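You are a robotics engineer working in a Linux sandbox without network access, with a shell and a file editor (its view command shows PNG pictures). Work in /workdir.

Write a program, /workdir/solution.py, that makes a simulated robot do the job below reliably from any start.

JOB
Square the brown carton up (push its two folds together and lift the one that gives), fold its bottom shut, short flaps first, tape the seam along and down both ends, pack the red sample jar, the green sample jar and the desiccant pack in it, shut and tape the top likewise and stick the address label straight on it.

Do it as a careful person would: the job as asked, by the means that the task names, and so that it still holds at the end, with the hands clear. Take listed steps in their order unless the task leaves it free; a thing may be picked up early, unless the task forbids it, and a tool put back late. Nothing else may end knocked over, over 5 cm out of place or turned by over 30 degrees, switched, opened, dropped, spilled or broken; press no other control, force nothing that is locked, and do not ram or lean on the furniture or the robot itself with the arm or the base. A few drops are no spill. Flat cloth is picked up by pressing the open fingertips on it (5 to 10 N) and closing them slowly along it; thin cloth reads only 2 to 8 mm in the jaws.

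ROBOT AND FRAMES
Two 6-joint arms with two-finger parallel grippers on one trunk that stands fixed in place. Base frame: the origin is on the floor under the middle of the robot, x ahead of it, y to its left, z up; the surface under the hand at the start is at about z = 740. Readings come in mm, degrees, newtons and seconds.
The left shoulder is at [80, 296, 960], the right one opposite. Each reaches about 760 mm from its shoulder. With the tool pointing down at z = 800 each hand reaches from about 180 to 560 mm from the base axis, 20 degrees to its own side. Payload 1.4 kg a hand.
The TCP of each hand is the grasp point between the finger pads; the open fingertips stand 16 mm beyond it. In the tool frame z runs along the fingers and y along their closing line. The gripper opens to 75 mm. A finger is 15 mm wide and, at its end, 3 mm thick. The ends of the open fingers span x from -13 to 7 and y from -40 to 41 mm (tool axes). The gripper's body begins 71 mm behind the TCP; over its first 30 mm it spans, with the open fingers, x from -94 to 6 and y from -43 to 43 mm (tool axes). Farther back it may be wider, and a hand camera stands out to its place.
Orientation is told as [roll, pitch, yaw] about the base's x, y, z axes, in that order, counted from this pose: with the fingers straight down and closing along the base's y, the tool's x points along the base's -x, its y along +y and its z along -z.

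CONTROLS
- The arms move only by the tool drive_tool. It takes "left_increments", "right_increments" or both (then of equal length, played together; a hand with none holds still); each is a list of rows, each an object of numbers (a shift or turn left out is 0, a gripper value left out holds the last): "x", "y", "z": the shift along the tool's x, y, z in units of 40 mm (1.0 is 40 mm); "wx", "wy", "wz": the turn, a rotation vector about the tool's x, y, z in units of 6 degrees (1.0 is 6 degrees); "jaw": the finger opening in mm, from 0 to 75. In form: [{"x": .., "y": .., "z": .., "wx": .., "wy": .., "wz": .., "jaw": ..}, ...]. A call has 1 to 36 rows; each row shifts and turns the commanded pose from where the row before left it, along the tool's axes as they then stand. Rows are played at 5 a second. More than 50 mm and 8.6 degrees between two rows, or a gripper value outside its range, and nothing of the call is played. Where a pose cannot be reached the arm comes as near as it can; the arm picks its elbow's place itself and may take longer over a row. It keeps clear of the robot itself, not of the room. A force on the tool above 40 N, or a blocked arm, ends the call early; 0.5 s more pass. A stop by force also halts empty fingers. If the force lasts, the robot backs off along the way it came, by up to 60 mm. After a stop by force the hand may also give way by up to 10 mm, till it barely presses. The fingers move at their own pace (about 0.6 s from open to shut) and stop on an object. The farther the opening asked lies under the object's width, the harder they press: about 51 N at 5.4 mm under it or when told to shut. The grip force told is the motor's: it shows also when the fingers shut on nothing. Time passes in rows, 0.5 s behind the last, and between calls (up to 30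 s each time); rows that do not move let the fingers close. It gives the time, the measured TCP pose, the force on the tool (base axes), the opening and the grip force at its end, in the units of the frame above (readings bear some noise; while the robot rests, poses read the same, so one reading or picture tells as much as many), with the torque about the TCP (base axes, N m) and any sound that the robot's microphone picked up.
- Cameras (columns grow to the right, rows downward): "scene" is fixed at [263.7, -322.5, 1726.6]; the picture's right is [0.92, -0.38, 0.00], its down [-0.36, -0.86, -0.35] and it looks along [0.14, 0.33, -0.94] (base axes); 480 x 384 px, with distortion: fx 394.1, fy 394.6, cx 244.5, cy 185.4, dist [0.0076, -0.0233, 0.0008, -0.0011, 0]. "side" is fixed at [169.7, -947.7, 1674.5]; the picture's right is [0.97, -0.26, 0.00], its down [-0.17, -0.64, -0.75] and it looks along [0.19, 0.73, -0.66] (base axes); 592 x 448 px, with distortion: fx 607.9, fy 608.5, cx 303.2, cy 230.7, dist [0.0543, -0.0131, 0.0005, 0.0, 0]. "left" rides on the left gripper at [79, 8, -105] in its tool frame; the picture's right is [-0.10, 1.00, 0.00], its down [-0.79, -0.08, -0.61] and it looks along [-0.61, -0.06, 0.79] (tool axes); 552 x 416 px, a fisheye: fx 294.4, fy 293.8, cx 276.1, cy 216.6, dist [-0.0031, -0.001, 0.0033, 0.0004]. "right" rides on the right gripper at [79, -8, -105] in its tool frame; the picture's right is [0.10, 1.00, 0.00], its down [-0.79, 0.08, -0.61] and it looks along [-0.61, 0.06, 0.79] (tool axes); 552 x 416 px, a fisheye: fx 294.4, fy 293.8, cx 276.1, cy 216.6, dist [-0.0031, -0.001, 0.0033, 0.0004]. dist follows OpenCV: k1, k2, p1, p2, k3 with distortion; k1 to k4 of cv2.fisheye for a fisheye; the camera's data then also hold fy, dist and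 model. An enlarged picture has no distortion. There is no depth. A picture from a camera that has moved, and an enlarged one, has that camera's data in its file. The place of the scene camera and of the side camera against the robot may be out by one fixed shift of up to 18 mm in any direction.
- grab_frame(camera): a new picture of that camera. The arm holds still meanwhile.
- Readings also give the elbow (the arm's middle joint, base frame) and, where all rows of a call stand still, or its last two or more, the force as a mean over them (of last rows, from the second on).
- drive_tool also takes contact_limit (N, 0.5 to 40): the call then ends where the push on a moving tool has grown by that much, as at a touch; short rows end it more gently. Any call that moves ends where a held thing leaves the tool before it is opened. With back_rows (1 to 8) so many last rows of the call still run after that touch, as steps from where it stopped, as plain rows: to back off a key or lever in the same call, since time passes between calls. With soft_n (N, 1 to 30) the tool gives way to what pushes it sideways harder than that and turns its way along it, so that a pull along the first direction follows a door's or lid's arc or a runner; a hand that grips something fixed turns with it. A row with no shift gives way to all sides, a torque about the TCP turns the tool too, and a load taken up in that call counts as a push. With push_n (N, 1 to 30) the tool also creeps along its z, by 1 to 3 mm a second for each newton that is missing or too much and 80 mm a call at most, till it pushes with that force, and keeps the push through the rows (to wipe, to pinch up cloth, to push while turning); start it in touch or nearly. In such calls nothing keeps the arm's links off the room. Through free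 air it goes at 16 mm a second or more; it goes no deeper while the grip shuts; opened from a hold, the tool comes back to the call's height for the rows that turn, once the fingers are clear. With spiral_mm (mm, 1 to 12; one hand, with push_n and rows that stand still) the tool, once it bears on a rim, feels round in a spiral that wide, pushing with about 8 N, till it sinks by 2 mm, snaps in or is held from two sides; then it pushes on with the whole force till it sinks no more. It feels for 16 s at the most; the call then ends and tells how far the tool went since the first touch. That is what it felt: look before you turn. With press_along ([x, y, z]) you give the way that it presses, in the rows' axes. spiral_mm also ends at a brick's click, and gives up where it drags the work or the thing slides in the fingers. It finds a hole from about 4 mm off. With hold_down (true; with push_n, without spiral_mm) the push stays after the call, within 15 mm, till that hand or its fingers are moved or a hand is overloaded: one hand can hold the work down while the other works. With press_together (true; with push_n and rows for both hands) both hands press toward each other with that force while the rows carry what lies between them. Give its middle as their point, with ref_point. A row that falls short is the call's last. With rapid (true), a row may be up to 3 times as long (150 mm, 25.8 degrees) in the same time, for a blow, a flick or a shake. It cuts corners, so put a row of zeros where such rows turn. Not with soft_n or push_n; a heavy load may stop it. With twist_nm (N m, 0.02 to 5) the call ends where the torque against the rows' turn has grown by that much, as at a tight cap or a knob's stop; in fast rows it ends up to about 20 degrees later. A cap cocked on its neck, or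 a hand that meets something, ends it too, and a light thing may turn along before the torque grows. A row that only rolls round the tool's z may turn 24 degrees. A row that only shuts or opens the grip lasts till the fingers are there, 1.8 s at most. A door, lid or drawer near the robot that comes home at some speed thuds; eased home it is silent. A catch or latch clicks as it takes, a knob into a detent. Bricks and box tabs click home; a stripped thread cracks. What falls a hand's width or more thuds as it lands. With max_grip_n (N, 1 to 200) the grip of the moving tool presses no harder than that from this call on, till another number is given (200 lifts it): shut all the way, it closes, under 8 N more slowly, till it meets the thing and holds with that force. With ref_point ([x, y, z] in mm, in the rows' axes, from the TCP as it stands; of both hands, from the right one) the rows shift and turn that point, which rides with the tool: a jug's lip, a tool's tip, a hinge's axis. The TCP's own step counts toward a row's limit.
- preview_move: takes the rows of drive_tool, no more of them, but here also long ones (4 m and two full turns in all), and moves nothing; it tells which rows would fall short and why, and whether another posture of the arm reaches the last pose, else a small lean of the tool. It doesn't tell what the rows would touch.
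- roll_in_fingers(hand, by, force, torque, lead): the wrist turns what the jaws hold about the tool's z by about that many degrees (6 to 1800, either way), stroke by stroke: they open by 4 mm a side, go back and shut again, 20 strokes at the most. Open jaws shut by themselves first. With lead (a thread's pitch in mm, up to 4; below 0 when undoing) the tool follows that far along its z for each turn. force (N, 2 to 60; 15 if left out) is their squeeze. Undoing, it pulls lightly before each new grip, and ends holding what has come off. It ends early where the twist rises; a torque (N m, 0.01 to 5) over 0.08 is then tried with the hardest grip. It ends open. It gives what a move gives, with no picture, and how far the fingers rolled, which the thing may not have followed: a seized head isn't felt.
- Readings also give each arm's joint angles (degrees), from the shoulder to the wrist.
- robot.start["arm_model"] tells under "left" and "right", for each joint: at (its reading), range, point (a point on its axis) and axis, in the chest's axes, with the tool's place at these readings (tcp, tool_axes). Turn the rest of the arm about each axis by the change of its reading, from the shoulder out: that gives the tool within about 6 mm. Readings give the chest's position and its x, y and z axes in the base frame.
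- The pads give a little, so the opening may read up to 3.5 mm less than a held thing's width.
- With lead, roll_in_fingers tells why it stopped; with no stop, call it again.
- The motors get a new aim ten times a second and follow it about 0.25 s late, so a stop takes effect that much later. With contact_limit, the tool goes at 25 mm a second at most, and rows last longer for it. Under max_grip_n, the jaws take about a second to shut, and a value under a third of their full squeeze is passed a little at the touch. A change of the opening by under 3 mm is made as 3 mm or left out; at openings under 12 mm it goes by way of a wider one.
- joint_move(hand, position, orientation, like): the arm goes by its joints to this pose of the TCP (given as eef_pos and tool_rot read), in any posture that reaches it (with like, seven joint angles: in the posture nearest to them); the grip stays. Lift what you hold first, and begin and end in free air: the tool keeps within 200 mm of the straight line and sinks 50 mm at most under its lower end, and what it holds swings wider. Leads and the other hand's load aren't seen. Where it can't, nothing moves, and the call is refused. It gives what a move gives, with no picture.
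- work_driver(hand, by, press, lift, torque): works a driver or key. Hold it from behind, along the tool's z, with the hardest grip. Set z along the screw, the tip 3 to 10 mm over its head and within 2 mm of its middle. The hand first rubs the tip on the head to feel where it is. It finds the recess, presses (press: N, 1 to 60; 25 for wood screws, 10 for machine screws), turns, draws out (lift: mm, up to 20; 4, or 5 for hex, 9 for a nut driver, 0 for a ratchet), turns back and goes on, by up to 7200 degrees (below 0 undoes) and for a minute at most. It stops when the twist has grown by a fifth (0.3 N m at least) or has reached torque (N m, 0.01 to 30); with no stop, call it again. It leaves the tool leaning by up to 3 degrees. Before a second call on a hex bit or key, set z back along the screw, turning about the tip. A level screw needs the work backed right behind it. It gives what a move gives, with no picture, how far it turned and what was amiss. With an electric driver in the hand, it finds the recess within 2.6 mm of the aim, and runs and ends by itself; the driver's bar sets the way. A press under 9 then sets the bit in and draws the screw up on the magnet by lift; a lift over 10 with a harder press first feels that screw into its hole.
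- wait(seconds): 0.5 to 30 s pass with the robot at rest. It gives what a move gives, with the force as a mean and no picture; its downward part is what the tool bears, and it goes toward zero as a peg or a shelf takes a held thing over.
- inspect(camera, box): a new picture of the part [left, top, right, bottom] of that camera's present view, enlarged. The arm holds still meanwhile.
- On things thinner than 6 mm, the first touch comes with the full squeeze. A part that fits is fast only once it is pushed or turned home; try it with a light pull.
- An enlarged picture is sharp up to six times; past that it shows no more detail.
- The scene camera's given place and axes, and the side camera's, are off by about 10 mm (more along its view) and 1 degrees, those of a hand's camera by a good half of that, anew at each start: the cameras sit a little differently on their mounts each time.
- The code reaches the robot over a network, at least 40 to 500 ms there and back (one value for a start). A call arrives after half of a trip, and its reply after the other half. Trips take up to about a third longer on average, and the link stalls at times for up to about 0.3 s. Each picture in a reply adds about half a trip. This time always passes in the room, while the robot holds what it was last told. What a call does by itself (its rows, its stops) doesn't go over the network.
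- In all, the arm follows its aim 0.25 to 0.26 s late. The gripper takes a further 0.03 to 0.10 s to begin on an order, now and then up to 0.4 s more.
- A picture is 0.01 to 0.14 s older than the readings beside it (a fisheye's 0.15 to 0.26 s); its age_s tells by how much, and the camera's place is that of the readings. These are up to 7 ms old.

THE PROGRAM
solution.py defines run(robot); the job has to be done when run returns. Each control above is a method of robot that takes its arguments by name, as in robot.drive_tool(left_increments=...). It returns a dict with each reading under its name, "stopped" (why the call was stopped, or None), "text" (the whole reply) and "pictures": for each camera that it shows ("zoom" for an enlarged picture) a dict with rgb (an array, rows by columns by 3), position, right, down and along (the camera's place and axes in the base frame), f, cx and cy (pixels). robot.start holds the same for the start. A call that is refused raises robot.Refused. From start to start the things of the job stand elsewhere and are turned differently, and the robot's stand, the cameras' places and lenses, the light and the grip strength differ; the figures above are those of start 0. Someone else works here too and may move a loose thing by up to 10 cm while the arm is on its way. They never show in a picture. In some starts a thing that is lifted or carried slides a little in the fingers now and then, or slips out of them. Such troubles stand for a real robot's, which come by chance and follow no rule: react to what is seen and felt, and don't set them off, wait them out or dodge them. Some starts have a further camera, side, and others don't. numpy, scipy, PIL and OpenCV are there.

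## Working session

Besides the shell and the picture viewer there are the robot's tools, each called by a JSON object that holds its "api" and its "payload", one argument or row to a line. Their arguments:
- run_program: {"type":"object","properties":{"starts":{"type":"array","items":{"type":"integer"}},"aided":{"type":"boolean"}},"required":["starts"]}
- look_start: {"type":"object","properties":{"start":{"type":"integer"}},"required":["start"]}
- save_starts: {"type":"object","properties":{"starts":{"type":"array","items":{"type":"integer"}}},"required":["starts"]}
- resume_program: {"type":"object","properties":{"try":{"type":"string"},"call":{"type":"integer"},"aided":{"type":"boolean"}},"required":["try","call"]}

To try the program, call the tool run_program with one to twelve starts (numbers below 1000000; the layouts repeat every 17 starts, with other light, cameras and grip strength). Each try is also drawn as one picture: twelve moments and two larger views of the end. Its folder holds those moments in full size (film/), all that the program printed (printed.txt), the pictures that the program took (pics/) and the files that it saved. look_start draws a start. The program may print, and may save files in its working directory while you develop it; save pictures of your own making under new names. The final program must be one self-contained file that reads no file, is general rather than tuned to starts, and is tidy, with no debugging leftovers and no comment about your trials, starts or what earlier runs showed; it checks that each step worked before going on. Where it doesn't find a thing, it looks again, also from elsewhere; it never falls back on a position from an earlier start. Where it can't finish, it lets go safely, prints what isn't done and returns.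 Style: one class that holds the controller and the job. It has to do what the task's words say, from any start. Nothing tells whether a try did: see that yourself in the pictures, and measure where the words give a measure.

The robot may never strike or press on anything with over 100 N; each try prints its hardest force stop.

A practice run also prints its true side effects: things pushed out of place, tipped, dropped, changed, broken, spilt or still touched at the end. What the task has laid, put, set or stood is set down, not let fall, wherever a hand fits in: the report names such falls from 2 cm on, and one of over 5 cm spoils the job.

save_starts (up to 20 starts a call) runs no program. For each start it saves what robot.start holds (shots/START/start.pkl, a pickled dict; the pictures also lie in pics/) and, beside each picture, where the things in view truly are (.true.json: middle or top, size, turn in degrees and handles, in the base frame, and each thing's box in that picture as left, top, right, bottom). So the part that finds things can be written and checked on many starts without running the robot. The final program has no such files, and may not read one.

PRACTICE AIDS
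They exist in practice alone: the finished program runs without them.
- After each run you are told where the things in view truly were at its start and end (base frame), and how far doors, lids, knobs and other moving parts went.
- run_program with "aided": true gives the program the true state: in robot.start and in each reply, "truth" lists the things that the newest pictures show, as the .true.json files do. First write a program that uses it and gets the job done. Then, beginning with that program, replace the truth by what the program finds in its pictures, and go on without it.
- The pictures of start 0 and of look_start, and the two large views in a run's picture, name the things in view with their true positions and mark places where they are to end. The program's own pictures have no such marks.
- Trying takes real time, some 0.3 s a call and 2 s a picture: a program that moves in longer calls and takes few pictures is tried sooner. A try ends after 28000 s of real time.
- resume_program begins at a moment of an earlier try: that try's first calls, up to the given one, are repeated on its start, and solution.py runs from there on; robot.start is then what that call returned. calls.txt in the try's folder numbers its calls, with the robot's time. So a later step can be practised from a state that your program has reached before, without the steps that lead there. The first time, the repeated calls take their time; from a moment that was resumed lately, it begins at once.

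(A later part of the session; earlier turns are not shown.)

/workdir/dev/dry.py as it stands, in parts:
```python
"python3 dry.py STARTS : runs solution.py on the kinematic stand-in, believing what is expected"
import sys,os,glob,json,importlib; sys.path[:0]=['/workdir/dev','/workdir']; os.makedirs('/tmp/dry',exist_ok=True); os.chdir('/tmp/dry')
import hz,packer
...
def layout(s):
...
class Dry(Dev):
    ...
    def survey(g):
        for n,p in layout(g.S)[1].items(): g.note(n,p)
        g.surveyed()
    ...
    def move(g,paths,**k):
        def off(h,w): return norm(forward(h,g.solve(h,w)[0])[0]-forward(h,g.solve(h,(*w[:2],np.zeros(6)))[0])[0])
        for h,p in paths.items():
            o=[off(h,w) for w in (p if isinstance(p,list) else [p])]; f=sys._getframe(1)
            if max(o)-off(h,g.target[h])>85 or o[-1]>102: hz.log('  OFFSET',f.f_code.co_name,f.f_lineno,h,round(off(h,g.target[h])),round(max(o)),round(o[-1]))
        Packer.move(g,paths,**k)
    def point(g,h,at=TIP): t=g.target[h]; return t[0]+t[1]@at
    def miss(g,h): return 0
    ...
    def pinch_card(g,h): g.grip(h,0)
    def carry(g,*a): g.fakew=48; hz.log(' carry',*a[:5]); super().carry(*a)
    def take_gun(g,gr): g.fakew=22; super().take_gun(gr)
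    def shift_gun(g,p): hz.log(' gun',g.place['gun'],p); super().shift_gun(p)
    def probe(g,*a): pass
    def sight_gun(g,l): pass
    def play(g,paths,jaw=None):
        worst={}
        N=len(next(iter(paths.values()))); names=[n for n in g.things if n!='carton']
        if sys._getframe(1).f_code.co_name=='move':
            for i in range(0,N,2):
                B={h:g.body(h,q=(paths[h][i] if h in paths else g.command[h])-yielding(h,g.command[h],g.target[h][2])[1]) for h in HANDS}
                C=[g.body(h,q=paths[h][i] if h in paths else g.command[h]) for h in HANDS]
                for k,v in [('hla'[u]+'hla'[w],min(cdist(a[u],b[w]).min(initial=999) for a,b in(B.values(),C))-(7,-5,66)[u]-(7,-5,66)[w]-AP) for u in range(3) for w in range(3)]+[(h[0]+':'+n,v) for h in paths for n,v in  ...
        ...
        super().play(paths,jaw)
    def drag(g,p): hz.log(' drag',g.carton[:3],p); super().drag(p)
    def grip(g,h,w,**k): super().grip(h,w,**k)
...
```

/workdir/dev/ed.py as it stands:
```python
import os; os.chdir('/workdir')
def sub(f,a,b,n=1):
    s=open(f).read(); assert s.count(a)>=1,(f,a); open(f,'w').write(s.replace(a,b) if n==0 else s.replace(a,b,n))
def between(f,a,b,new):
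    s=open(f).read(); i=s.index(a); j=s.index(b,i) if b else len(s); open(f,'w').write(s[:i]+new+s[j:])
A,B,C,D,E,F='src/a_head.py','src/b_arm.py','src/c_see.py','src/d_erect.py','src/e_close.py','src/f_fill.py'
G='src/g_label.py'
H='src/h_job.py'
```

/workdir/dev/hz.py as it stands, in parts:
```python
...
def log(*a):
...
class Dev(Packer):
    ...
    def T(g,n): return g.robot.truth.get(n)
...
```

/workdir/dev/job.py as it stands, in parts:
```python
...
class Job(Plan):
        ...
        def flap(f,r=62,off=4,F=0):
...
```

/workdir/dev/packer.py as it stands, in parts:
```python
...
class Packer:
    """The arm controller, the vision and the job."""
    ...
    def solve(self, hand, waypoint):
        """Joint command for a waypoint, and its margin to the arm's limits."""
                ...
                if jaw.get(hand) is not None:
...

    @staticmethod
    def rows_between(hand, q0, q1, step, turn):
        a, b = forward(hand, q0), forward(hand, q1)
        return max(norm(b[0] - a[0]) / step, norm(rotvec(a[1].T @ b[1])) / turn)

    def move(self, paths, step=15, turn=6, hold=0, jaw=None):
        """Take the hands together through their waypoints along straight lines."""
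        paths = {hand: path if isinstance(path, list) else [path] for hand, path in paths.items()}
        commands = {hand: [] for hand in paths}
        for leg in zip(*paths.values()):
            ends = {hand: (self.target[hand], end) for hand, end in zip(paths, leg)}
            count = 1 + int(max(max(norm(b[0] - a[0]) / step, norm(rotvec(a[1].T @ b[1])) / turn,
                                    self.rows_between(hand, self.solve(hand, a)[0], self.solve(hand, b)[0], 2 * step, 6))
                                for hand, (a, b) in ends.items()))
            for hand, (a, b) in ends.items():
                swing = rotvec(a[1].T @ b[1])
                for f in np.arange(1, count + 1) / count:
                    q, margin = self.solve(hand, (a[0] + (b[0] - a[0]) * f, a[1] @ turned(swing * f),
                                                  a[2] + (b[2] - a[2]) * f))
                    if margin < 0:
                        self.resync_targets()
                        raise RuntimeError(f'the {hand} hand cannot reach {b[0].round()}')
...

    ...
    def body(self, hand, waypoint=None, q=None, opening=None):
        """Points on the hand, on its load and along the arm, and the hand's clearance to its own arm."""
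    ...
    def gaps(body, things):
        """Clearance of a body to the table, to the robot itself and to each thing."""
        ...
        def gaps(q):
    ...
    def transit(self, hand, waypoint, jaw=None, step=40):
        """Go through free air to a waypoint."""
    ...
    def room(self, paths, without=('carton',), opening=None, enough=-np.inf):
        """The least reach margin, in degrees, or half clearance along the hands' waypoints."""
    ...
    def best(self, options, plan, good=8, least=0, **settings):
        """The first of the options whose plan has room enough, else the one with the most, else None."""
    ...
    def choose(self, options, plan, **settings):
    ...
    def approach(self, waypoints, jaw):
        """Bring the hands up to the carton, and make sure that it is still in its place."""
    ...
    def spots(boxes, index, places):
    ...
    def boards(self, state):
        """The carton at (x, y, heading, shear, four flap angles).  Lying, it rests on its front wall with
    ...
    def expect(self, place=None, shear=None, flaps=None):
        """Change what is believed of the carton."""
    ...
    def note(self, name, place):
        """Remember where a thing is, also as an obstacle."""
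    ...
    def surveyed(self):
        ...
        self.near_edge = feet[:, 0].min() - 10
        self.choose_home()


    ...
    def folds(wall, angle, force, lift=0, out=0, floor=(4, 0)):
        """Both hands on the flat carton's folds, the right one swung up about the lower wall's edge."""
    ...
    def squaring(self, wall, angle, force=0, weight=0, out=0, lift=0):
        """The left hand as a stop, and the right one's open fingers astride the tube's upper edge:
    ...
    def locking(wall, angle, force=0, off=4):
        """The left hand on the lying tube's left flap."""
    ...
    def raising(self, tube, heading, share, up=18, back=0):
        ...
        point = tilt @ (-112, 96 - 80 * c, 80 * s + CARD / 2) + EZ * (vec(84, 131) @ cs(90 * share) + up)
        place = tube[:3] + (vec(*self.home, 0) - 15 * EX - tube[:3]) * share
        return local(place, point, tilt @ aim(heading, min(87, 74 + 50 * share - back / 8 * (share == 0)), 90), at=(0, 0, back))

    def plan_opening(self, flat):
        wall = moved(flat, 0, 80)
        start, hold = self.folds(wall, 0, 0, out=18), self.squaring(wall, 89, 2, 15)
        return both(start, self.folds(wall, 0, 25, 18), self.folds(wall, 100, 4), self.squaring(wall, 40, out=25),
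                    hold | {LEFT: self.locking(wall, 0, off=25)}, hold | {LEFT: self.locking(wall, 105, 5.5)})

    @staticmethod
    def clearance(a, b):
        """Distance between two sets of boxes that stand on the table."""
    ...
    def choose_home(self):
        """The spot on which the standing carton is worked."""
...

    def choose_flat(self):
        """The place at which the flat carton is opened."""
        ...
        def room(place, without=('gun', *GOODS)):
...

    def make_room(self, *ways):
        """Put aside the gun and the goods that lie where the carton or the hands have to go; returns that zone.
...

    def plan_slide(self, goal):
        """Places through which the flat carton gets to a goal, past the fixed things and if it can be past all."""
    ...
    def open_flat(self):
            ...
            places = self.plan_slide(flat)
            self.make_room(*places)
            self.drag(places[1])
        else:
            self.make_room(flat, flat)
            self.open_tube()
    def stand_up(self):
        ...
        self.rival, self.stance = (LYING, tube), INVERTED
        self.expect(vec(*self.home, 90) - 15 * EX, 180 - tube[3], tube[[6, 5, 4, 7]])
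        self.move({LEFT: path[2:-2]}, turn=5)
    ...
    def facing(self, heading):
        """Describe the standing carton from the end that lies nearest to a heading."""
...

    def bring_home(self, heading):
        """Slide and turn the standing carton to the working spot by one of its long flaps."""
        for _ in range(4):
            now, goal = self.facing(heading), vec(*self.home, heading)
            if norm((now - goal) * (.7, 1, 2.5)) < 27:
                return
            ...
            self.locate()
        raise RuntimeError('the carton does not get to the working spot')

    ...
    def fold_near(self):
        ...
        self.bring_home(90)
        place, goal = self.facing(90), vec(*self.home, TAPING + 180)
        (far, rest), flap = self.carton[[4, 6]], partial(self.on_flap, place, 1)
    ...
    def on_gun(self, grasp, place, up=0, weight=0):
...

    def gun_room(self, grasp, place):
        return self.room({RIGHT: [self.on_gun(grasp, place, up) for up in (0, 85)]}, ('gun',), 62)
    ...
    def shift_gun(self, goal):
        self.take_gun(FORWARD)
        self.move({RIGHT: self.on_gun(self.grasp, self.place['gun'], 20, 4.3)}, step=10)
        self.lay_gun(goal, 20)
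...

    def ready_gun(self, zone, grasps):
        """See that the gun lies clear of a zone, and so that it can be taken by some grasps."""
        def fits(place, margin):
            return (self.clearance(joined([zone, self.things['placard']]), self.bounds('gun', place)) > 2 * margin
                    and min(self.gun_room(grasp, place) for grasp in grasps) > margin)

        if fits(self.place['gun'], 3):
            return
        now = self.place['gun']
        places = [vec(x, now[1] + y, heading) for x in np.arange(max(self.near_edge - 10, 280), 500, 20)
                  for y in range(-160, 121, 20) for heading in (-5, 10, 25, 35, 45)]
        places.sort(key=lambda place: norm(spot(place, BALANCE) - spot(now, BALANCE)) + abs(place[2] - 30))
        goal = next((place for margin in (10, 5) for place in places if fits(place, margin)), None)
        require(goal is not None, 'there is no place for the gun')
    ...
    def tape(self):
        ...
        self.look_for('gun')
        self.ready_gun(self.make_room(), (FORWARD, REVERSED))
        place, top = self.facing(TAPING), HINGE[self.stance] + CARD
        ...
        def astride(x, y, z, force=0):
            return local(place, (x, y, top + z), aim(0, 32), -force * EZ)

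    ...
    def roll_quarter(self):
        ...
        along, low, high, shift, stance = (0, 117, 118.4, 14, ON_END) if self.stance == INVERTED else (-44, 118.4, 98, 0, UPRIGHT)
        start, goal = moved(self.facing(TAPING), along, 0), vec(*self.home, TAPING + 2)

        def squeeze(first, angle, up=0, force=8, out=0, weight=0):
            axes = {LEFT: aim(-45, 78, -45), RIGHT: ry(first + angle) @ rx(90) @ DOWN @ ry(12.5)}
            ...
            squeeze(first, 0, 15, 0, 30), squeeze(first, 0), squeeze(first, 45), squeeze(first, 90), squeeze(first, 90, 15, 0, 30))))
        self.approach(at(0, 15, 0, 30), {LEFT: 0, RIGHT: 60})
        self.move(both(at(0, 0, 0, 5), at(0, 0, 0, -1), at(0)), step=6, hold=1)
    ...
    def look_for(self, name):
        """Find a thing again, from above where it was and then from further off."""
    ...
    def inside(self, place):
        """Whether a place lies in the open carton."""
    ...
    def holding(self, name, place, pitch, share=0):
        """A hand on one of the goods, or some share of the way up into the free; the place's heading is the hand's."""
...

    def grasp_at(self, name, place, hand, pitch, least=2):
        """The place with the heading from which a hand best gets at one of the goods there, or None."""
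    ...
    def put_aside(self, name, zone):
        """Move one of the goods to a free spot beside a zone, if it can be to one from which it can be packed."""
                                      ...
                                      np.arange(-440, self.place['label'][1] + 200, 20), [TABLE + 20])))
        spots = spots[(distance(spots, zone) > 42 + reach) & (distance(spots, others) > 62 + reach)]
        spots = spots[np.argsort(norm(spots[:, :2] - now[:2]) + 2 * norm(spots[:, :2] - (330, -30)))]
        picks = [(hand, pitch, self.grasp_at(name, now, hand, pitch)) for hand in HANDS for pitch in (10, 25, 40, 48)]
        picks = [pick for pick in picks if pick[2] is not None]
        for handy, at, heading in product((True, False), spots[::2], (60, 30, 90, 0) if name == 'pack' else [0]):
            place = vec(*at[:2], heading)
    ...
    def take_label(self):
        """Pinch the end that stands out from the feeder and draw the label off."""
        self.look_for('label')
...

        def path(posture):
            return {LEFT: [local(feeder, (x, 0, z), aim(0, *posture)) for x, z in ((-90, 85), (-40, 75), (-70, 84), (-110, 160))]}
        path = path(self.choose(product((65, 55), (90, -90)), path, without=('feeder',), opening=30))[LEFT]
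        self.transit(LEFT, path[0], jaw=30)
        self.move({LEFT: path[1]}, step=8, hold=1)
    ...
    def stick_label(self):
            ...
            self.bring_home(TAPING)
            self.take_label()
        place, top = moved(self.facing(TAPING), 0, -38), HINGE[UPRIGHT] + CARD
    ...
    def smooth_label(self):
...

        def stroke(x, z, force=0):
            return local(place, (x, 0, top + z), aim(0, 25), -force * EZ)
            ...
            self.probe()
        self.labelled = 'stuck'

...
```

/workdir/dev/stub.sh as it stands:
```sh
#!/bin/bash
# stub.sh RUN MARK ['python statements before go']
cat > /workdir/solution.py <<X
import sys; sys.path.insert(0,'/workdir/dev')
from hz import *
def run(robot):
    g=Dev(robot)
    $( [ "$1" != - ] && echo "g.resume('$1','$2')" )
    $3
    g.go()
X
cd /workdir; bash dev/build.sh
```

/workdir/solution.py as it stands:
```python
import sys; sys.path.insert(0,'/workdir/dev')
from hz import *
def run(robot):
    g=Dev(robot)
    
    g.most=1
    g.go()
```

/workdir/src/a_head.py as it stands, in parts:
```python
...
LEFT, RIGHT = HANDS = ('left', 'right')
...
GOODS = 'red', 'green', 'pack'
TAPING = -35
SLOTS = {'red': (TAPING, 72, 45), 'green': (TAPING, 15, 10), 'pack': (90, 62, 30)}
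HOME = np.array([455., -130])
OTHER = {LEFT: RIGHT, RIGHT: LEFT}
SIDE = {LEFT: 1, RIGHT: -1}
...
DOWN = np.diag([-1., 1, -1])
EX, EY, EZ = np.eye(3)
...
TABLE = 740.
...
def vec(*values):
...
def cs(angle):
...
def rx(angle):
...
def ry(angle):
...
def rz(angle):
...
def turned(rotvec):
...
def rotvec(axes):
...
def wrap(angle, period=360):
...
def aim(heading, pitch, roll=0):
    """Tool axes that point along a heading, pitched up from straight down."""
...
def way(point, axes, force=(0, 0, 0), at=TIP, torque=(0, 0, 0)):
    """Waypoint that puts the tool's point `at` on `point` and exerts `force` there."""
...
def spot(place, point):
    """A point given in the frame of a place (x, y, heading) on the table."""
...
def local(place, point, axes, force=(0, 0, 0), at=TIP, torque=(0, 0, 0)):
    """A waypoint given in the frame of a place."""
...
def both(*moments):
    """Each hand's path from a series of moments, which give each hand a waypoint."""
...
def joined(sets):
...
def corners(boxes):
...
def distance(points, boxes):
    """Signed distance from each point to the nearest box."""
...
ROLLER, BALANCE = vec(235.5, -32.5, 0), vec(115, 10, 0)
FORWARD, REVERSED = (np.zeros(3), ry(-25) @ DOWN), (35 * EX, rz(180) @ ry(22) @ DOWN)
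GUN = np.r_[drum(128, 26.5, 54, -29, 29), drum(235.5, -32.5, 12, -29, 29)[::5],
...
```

```bash
cd /workdir; python3 - <<'E'
import sys; sys.path.insert(0,'/workdir/dev')
from ed import *
between(D,"    @staticmethod\n    def clearance(a, b):","    def choose_flat(self):",'''    @staticmethod
    def ground(start, end, half=(127, 193)):
        """Points on the ground that the carton covers between two places."""
        grid = np.array(list(product(*(np.linspace(-size, size, 2 + size // 10) for size in half), [15])))
        return np.concatenate([spot(place, grid) for place in np.linspace(start, end, 6)])

    def leeway(self, start, end, names=('feeder', 'placard')):
        return distance(self.ground(start, end), joined(self.things[name] for name in names)).min() - 4

    def choose_stations(self):
        """The places at which the standing carton is worked, with its seam across and at the heading for taping."""
        def flaps(place):
            return {LEFT: [local(place, (along, 0, 0), np.eye(3), at=np.zeros(3)) for along in (98, 160)]}

        self.stations = {}
        for heading, first, reach, gap in ((90, -160, (60, 230), 55), (TAPING, -130, (0, 0), 165)):
            places = [vec(455, first - y, heading) for y in range(0, 71, 10)]
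            self.stations[heading] = max(places, key=lambda place: min(gap, distance(
                vec(*place[:2] + reach, TABLE)[None], self.things['feeder'])[0]))

''')
between(D,"        def flaps(place):","        self.stations = {}","")
sub(C,"self.choose_home()","self.choose_stations()")
sub(A,"HOME = np.array([455., -130])\n","")
between(D,"    def make_room(self, *ways):","    def plan_slide(",'''    def make_room(self, paths=(), ways=()):
        """Put aside the gun and the goods that lie where the carton or the hands have to go, or behind the carton.
        The ways are the places through which the flat carton will pass.  Returns points in that zone."""
        zone = np.concatenate([
            *(self.ground(place, place + (0, 0, 150), (120, 85)) for place in self.stations.values()),
            self.ground(*[vec(610, self.stations[TAPING][1], 0)] * 2, (70, 110)), *map(self.ground, ways, ways[1:]),
            *(self.body(hand, waypoint, opening=20)[0] for hand in paths for waypoint in paths[hand])])
        zone = zone[zone[:, 2] < TABLE + 80]
        for name in ('gun', *GOODS):
            if name in self.things and distance(zone, self.things[name]).min() < 8:
                self.look_for(name)
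                if name == 'gun':
                    self.ready_gun(zone, [])
                elif not self.inside(self.place[name]):
                    self.put_aside(name, zone)
        return zone

''')
sub(D,"self.make_room(*places)","self.make_room(self.plan_opening(flat), places)")
sub(D,"self.make_room(flat, flat)","self.make_room(self.plan_opening(flat), [flat, flat])")
sub(D,"""        start, hold = self.folds(wall, 0, 0, out=18), self.squaring(wall, 89, 2, 15)
        return both(start, self.folds(wall, 0, 25, 18), self.folds(wall, 100, 4), self.squaring(wall, 40, out=25),
                    hold | {LEFT: self.locking(wall, 0, off=25)}, hold | {LEFT: self.locking(wall, 105, 5.5)})
""","""        start, hold = self.folds(wall, 0, 0, out=18), self.squaring(wall, 89, 2, 15)
        return both(start, self.folds(wall, 0, 25, 18), self.folds(wall, 100, 4), self.squaring(wall, 40, out=25),
                    *(hold | {LEFT: self.locking(wall, *stage)} for stage in ((0, 0, 25), (30, 4), (105, 5.5))))
""")
sub(D,"place = tube[:3] + (vec(*self.home, 0) - 15 * EX - tube[:3]) * share","place = tube[:3] + (self.stations[90] - (15, 0, 90) - tube[:3]) * share")
sub(D,"self.expect(vec(*self.home, 90) - 15 * EX,","self.expect(self.stations[90] - 15 * EX,")
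sub(E,'''    def bring_home(self, heading):
        """Slide and turn the standing carton to the working spot by one of its long flaps."""
        for _ in range(4):
            now, goal = self.facing(heading), vec(*self.home, heading)
''','''    def bring(self, heading, shift=0):
        """Slide and turn the standing carton to a station: shut, between the fingertips; open, by a long flap."""
        for _ in range(4):
            now, goal = self.facing(heading), self.stations[heading] - shift * EY
''')
for f in (E,F,G): sub(f,"bring_home(","bring(",0)
sub(E,"vec(*self.home, TAPING + 180)","self.stations[TAPING] + (0, 0, 180)")
sub(E,"vec(*self.home, TAPING + 2)","self.stations[TAPING] + (0, 0, 2)")
sub(E,"the carton does not get to the working spot","the carton does not get to its station")
# gun
sub(A,"FORWARD, REVERSED = (np.zeros(3), ry(-25) @ DOWN), (35 * EX, rz(180) @ ry(22) @ DOWN)","FORWARD = [(np.zeros(3), ry(-pitch) @ DOWN) for pitch in (25, 40)]\nREVERSED = 35 * EX, rz(180) @ ry(22) @ DOWN")
between(E,"    def gun_room(self","    def take_gun(",'''    def plan_gun(self, grasp, *places):
        return {RIGHT: [self.on_gun(grasp, place, up) for place in places for up in (0, 85)]}

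''')
sub(E,"        self.take_gun(FORWARD)\n","        self.take_gun(self.choose(FORWARD, lambda grasp: self.plan_gun(grasp, self.place['gun'], goal), without=('gun',), opening=62))\n")
between(E,"    def ready_gun(self","        now = self.place['gun']",'''    def ready_gun(self, zone, grasps):
        """See that the gun lies clear of a zone, and so that it can be taken by some grasps."""
        def fits(place, margin, grasps):
            bounds = self.bounds('gun', place)
            gap = min(distance(zone, bounds).min(), distance(corners(bounds).reshape(-1, 3), self.things['placard']).min())
            return gap > 2 * margin and all(self.room(self.plan_gun(grasp, place), ('gun',), 62) > margin for grasp in grasps)

        if fits(self.place['gun'], 4, grasps):
            return
''')
sub(E,"if fits(place, margin)), None)","if fits(place, margin, (FORWARD[1], REVERSED))), None)")
sub(E,"self.ready_gun(self.make_room(), (FORWARD, REVERSED))","self.ready_gun(self.make_room(), [REVERSED])")
sub(E,"aim(0, 32), -force * EZ)","aim(0, 32 + z / 12), -force * EZ)")
# roll
between(E,"        def squeeze(first","        self.approach(at(0, 15, 0, 30)",'''        def squeeze(posture, angle, up=0, force=8, out=0, weight=0):
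            axes = {LEFT: aim(posture[0], 78, posture[1]), RIGHT: ry(posture[2] + angle) @ rx(90) @ DOWN @ ry(12.5)}
            place, height = start + (goal - start) * angle / 90, vec(low, high) @ cs(angle) + up
            return {hand: local(place, (0, side * (83.4 + out), height), axes[hand], (0, -side * force, weight), (-5, 0, 16))
                    for hand, side in SIDE.items()}

        def plan(posture):
            return both(*(squeeze(posture, *moment) for moment in ((0, 15, 0, 30), (0,), (45,), (90, -3), (90, 15, 0, 30))))

        posture = self.choose(product((-45, -55, -38), (-45, -75, -100), (248, 243, 253, 258)), plan,
                              good=6, without=('carton', 'gun', *GOODS))
        self.make_room(plan(posture))
        at = partial(squeeze, posture)
''')
# goods
sub(F,"spots = spots[(distance(spots, zone) > 42 + reach)","spots = spots[(cdist(spots, zone).min(1) > 46 + reach)")
between(F,"    def grasp_at(","    def carry(",'''    def plan_grasp(self, name, hand, pitch, place):
        return {hand: [self.holding(name, place, pitch, share) for share in (0, .5, 1)]}

    def grasp_at(self, name, place, hand, pitch, least=2):
        """The place with the heading from which a hand best gets at one of the goods there, or None."""
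        headings = (place[2], wrap(place[2] + 180)) if name == 'pack' else sorted(range(-90, 121, 15), key=abs)
        return self.best([vec(*place[:2], heading) for heading in headings], partial(self.plan_grasp, name, hand, pitch),
                         least=least, without=(name,), opening=68)

''')
sub(F,"""        picks = [pick for pick in picks if pick[2] is not None]
""","""        picks = sorted((pick for pick in picks if pick[2] is not None),
                       key=lambda pick: -min(6, self.room(self.plan_grasp(name, *pick), (name,), 68)))
""")
# label
between(G,"        def path(posture):","        self.transit(LEFT, path[0], jaw=30)",'''        def plan(option):
            self.things['carton'] = self.boards(self.carton - option[0] * np.eye(8)[1])
            return {LEFT: [local(feeder, (x, 0, z), aim(0, *option[1:])) for x, z in ((-90, 85), (-40, 75), (-70, 84), (-110, 160))]}

        option = self.choose(product((0, 40, 70, 100), (65, 55), (90, -90)), plan, without=('feeder',), opening=30)
        path = plan(option)[LEFT]
        self.expect()
        self.bring(TAPING, option[0])
''')
sub(G,'''        """Pinch the end that stands out from the feeder and draw the label off."""''','''        """Pinch the end that stands out from the feeder and draw the label off; the carton may have to make way."""''')
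sub(G,"            self.bring(TAPING)\n            self.take_label()","            self.take_label()")
sub(G,"self.boards(self.carton - option[0] * np.eye(8)[1])","self.boards(np.r_[self.stations[TAPING] - option[0] * EY, self.carton[3:]])")
between(G,"        def stroke(x, z","        self.labelled = 'stuck'",'''        def stroke(option):
            moments = (48, 25, 0), (48, 0, 0), (48, 0, 7), (-50, 0, 7), (-50, 0, 0), (-50, 25, 0)
            return {option[0]: [local(place, (x, 0, top + z), aim(0, option[1]), -force * EZ) for x, z, force in moments]}

        (hand, path), = stroke(self.choose(product(HANDS, (25, 40, 10)), stroke)).items()
        for opening in (12, 38, 62):
            self.transit(hand, path[0], jaw=opening)
            self.move({hand: path[1:]}, step=8)
            self.probe()
''')
d='dev/dry.py'
sub(d,"        Packer.move(g,paths,**k)\n","""        P={h:[g.target[h]]+(p if isinstance(p,list) else [p]) for h,p in paths.items()}; worst={}; names=[n for n in g.things if n!='carton']; f=sys._getframe(1)
        for i in range(len(P[h])-1):
            for u in(.33,.67,1):
                W={h:(p[i][0]+(p[i+1][0]-p[i][0])*u,p[i][1]@turned(rotvec(p[i][1].T@p[i+1][1])*u),p[i][2]+(p[i+1][2]-p[i][2])*u) for h,p in P.items()}
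                W={h:W.get(h,g.target[h]) for h in HANDS}; B={h:g.body(h,W[h]) for h in HANDS}; C=[g.body(h,q=g.solve(h,W[h])[0]) for h in HANDS]
                for key,v in [('hla'[u]+'hla'[w],min(cdist(a[u],b[w]).min(initial=999) for a,b in([B.values()]+[C]*(1 not in(u,w))))-(7,-5,66)[u]-(7,-5,66)[w]-8) for u in range(3) for w in range(3)]+[(h[0]+':'+n,v) for h in paths for n,v in zip(['self']+names,g.gaps(B[h],[g.things[n] for n in names])[1:])]+[(h[0]+':reach',g.solve(h,W[h])[1]) for h in paths]: worst[key]=min(worst.get(key,99),round(v))
        worst={k:v for k,v in worst.items() if v<5 and not(f.f_code.co_name in('carry','set_down','take_gun','lay_gun','take_label') and k[2:] in(f.f_locals.get('name','gun' if 'gun' in f.f_code.co_name else 'feeder'),))}
        if worst: hz.log('  tight',f.f_code.co_name,f.f_lineno,worst)
        Packer.move(g,paths,**k)
""")
between(d,"    def play(g,paths,jaw=None):","    def drag(g,p)","")
sub(d,"        for n,p in layout(g.S)[1].items(): g.note(n,p)","""        J=np.random.default_rng(g.S+int(os.environ.get('J',0))*100)
        for n,p in layout(g.S)[1].items(): g.note(n,p+(J.uniform(-1,1,3)*((40,40,20) if n=='gun' else (6,6,3)) if os.environ.get('J') else 0))""")
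sub(d,"hz.log(' carry',*a[:5])","hz.log(' carry',a[0],a[1][0]+str(a[2]),*a[3:5] if os.environ.get('V') else [a[4][:2].round()])")
E
cat > dev/dryall.sh <<'E'
#!/bin/bash
cd /workdir; bash dev/stub.sh - - "g.most=0"
export OMP_NUM_THREADS=1 OPENBLAS_NUM_THREADS=1
python3 dev/dry.py 0,1,2,3,4,5,6,7,8 > /tmp/dry1.txt 2>&1 & python3 dev/dry.py 9,10,11,12,13,14,15,16 > /tmp/dry2.txt 2>&1; wait
cat /tmp/dry1.txt /tmp/dry2.txt | grep -v "OFFSET\|== trouble\|halted${1:+\|$1}" | tr '\n' ' ' | sed "s/-- start/\n--/g; s/  */ /g; s/\. / /g; s/\[ /[/g; s/ \]/]/g; s/\.\]/]/g; s/'//g; s/tight //g; s/== end//g" | cut -c1-1000
E
bash dev/dryall.sh " drag"
```

```text
-- 0 gun [347 -519 10] [380 -599 25] roll_flap 1292 {hh: -2} roll_flap 1294 {hh: -10} fold_far 1313 {hh: -10} roll_quarter 1526 {r:reach: 4} roll_quarter 1526 {r:reach: 3} carry red r45 [515 -169] carry green l40 [337 40] carry green r10 [468 -138] carry pack l25 [317 40] carry pack r30 [455 -98] roll_flap 1292 {hh: 4} roll_flap 1294 {hh: -2} fold_far 1313 {hh: -2} gun [380 -599 25] [347 -519 10] The carton is packed, taped and labelled  call 305 t=947 cpu=25 
-- 1 carry red l10 [342 300] carry pack l10 [502 280] roll_flap 1292 {hh: -2} roll_flap 1294 {hh: -10} fold_far 1313 {hh: -10} gun [454.4 -568 10] [480 -608 35] roll_quarter 1526 {r:reach: 4} roll_quarter 1526 {r:reach: 3} carry red r45 [515 -169] carry 1583 {ha: -1} carry green l10 [322 20] carry green r10 [468 -138] carry pack l10 [322 40] carry pack r30 [455 -148] roll_flap 1292 {hh: 4} roll_flap 1294 {hh: -2} fold_far 1313 {hh: -2} gun [480 -608 35] [454.4 -568 10] The carton is packed, taped and labelled  call 329 t=1022 cpu=24 
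-- 2 carry green l10 [472 140] carry pack l25 [372 240] roll_flap 1292 {hh: -2} roll_flap 1294 {hh: -10} fold_far 1313 {hh: -10} gun [508 -616 25] [482.5 -616 35] roll_quarter 1526 {r:reach: 4} roll_quarter 1526 {r:reach: 3} carry red l25 [372 60] carry red r45 [515 -169] carry green l10 [372 60] carry green r10 [468 -138] carry pack r30 [455 -98] roll_flap 1292 {hh: 4} roll_flap 1294 {hh: -2} fold_far 1313 {hh: -2} gun [482.5 -616 35] [508 -616 25] The carton is packed, taped and labelled  call 321 t=974 cpu=22 
-- 3 gun [329 -522 0] [340 -682 25] carry pack l10 [360 180] roll_flap 1292 {hh: -2} roll_flap 1294 {hh: -10} fold_far 1313 {hh: -10} roll_quarter 1526 {r:reach: 4} roll_quarter 1526 {r:reach: 3} carry red r45 [515 -169] carry green l10 [320 20] carry green r10 [468 -138] carry pack r30 [455 -168] roll_flap 1292 {hh: 4} roll_flap 1294 {hh: -2} fold_far 1313 {hh: -2} gun [340 -682 25] [329 -522 0] The carton is packed, taped and labelled  call 311 t=978 cpu=27 
-- 4 carry green l10 [378 260] carry pack l10 [498 260] roll_flap 1292 {hh: -2} roll_flap 1294 {hh: -10} fold_far 1313 {hh: -10} gun [450.8 -539.7 10] [468.4 -579.7 35] roll_quarter 1526 {r:reach: 4} roll_quarter 1526 {r:reach: 3} carry red r45 [515 -169] carry green l10 [378 100] carry green r10 [468 -138] carry pack l10 [378 80] carry pack r30 [455 -138] roll_flap 1292 {hh: 4} roll_flap 1294 {hh: -2} fold_far 1313 {hh: -2} gun [468.4 -579.7 35] [450.8 -539.7 10] The carton is packed, taped and labelled  call 327 t=989 cpu=22 
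-- 5 carry green l10 [432 160] roll_flap 1292 {hh: -2} roll_flap 1294 {hh: -10} fold_far 1313 {hh: -10} gun [397 -569 10] [420 -609 35] roll_quarter 1526 {r:reach: 4} roll_quarter 1526 {r:reach: 3} carry red l10 [312 20] carry red r45 [515 -169] carry green l10 [312 20] carry green r10 [468 -138] carry pack r30 [455 -138] roll_flap 1292 {hh: 4} roll_flap 1294 {hh: -2} fold_far 1313 {hh: -2} gun [420 -609 35] [397 -569 10] The carton is packed, taped and labelled  call 313 t=970 cpu=24 
-- 6 carry red l10 [446 240] open_tube 1148 {l:pack: -2} roll_flap 1292 {hh: -2} roll_flap 1294 {hh: -10} fold_far 1313 {hh: -10} gun [477.5 -559.1 10] [480 -599.1 35] roll_quarter 1526 {r:reach: 4} roll_quarter 1526 {r:reach: 3} carry red r45 [515 -169] carry green l10 [306 0] carry green r10 [468 -138] carry pack l10 [306 20] carry pack r30 [455 -148] roll_flap 1292 {hh: 4} roll_flap 1294 {hh: -2} fold_far 1313 {hh: -2} gun [480 -599.1 35] [477.5 -559.1 10] The carton is packed, taped and labelled  call 312 t=960 cpu=22 
-- 7 carry red l10 [315 160] carry green l10 [415 140] roll_flap 1292 {hh: -2} roll_flap 1294 {hh: -10} fold_far 1313 {hh: -10} gun [358 -624 10] [380 -664 35] roll_quarter 1523 {r:reach: 3} roll_quarter 1526 {r:reach: 3} roll_quarter 1523 {r:reach: 3} roll_quarter 1526 {r:reach: 3} carry red r45 [515 -199] carry green l10 [315 0] carry green r10 [468 -168] #192 TROUBLE there is no free spot for the pack pack:1624 put_aside:1612  call 192 t=576 cpu=16 
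-- 8 carry green r25 [560 -420] carry pack l10 [340 240] roll_flap 1292 {hh: -2} roll_flap 1294 {hh: -10} fold_far 1313 {hh: -10} gun [333.4 -544.5 10] [360 -584.5 35] roll_quarter 1526 {r:reach: 4} roll_quarter 1526 {r:reach: 3} carry red l10 [320 20] carry red r45 [515 -169] carry green r10 [468 -138] carry 1583 {r:gun: -2} carry pack r30 [455 -128] roll_flap 1292 {hh: 4} roll_flap 1294 {hh: -2} fold_far 1313 {hh: -2} gun [360 -584.5 35] [333.4 -544.5 10] The carton is packed, taped and labelled  call 317 t=992 cpu=21 
-- 9 carry red l10 [373 240] carry pack l10 [553 240] roll_flap 1292 {hh: -2} roll_flap 1294 {hh: -10} fold_far 1313 {hh: -10} gun [431 -647.7 10] [442.9 -667.7 25] roll_quarter 1526 {r:reach: 4} roll_quarter 1526 {r:reach: 3} carry red r45 [515 -169] carry green l10 [373 60] carry green r10 [468 -138] carry pack l10 [373 80] carry pack r30 [455 -168] roll_flap 1292 {hh: 4} roll_flap 1294 {hh: -2} fold_far 1313 {hh: -2} gun [442.9 -667.7 25] [431 -647.7 10] The carton is packed, taped and labelled  call 328 t=1016 cpu=22 
-- 10 #3 TROUBLE there is no place for the gun open_flat:1182 make_room:1075 ready_gun:1419 require:51  call 3 t=11 cpu=7 
-- 11 carry red l10 [467 140] carry green l10 [367 200] roll_flap 1292 {hh: -2} roll_flap 1294 {hh: -10} fold_far 1313 {hh: -10} gun [447 -569 10] [476.9 -609 35] roll_quarter 1526 {r:reach: 4} roll_quarter 1526 {r:reach: 3} carry red r45 [515 -169] carry green l10 [367 60] carry green r10 [468 -138] carry pack l10 [367 80] carry pack r30 [455 -98] roll_flap 1292 {hh: 4} roll_flap 1294 {hh: -2} fold_far 1313 {hh: -2} gun [476.9 -609 35] [447 -569 10] The carton is packed, taped and labelled  call 322 t=976 cpu=22 
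-- 12 gun [384 -557 15] [400.9 -617 25] carry green l10 [471 160] carry pack l40 [551 240] roll_flap 1292 {hh: -2} roll_flap 1294 {hh: -10} fold_far 1313 {hh: -10} roll_quarter 1526 {r:reach: 4} roll_quarter 1518 {r:reach: 4} roll_quarter 1526 {r:reach: 4} carry red r45 [515 -179] carry green l10 [351 60] carry green r10 [468 -148] carry pack l10 [371 60] carry pack r30 [455 -168] roll_flap 1292 {hh: 4} roll_flap 1294 {hh: -2} fold_far 1313 {hh: -2} gun [400.9 -617 25] [384 -557 15] The carton is packed, taped and labelled  call 343 t=1069 cpu=28 
-- 13 carry red r48 [492 160] carry green l10 [412 220] carry pack l25 [612 200] roll_flap 1292 {hh: -2} roll_flap 1294 {hh: -10} fold_far 1313 {hh: -10} gun [447 -669 10] [441.5 -669 25] roll_quarter 1526 {r:reach: 4} roll_quarter 1526 {r:reach: 3} carry red r45 [515 -169] carry green r40 [492 -420] carry green r10 [468 -138] carry pack l25 [412 80] carry pack r30 [455 -168] roll_flap 1292 {hh: 4} roll_flap 1294 {hh: -2} fold_far 1313 {hh: -2} gun [441.5 -669 25] [447 -669 10] The carton is packed, taped and labelled  call 339 t=1049 cpu=23 
-- 14 carry red l10 [521 160] roll_flap 1292 {hh: -2} roll_flap 1294 {hh: -10} fold_far 1313 {hh: -10} gun [426.1 -483.8 10] [451 -543.8 35] roll_quarter 1526 {r:reach: 4} roll_quarter 1526 {r:reach: 3} carry red r45 [515 -169] carry green l10 [381 80] carry green r10 [468 -138] carry pack l10 [381 80] carry pack r30 [455 -98] roll_flap 1292 {hh: 4} roll_flap 1294 {hh: -2} fold_far 1313 {hh: -2} gun [451 -543.8 35] [426.1 -483.8 10] The carton is packed, taped and labelled  call 312 t=960 cpu=25 
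-- 15 carry red l10 [340 200] carry pack r25 [320 -440] roll_flap 1292 {hh: -2} roll_flap 1294 {hh: -10} fold_far 1313 {hh: -10} gun [394.7 -538.3 10] [420 -578.3 35] roll_quarter 1526 {r:reach: 4} roll_quarter 1526 {r:reach: 3} carry red r45 [515 -169] carry green l40 [320 20] carry green r10 [468 -138] carry pack r30 [455 -98] roll_flap 1292 {hh: 4} roll_flap 1294 {hh: -2} fold_far 1313 {hh: -2} gun [420 -578.3 35] [394.7 -538.3 10] The carton is packed, taped and labelled  call 311 t=958 cpu=23 
-- 16 carry red l10 [366 260] roll_flap 1292 {hh: -2} roll_flap 1294 {hh: -10} fold_far 1313 {hh: -10} gun [447 -619 10] [455.5 -659 25] roll_quarter 1526 {r:reach: 4} roll_quarter 1526 {r:reach: 3} carry red r45 [515 -169] carry green l10 [366 60] carry green r10 [468 -138] carry pack l48 [386 80] carry pack r30 [455 -138] roll_flap 1292 {hh: 4} roll_flap 1294 {hh: -2} fold_far 1313 {hh: -2} gun [455.5 -659 25] [447 -619 10] The carton is packed, taped and labelled  call 312 t=971 cpu=25 
```

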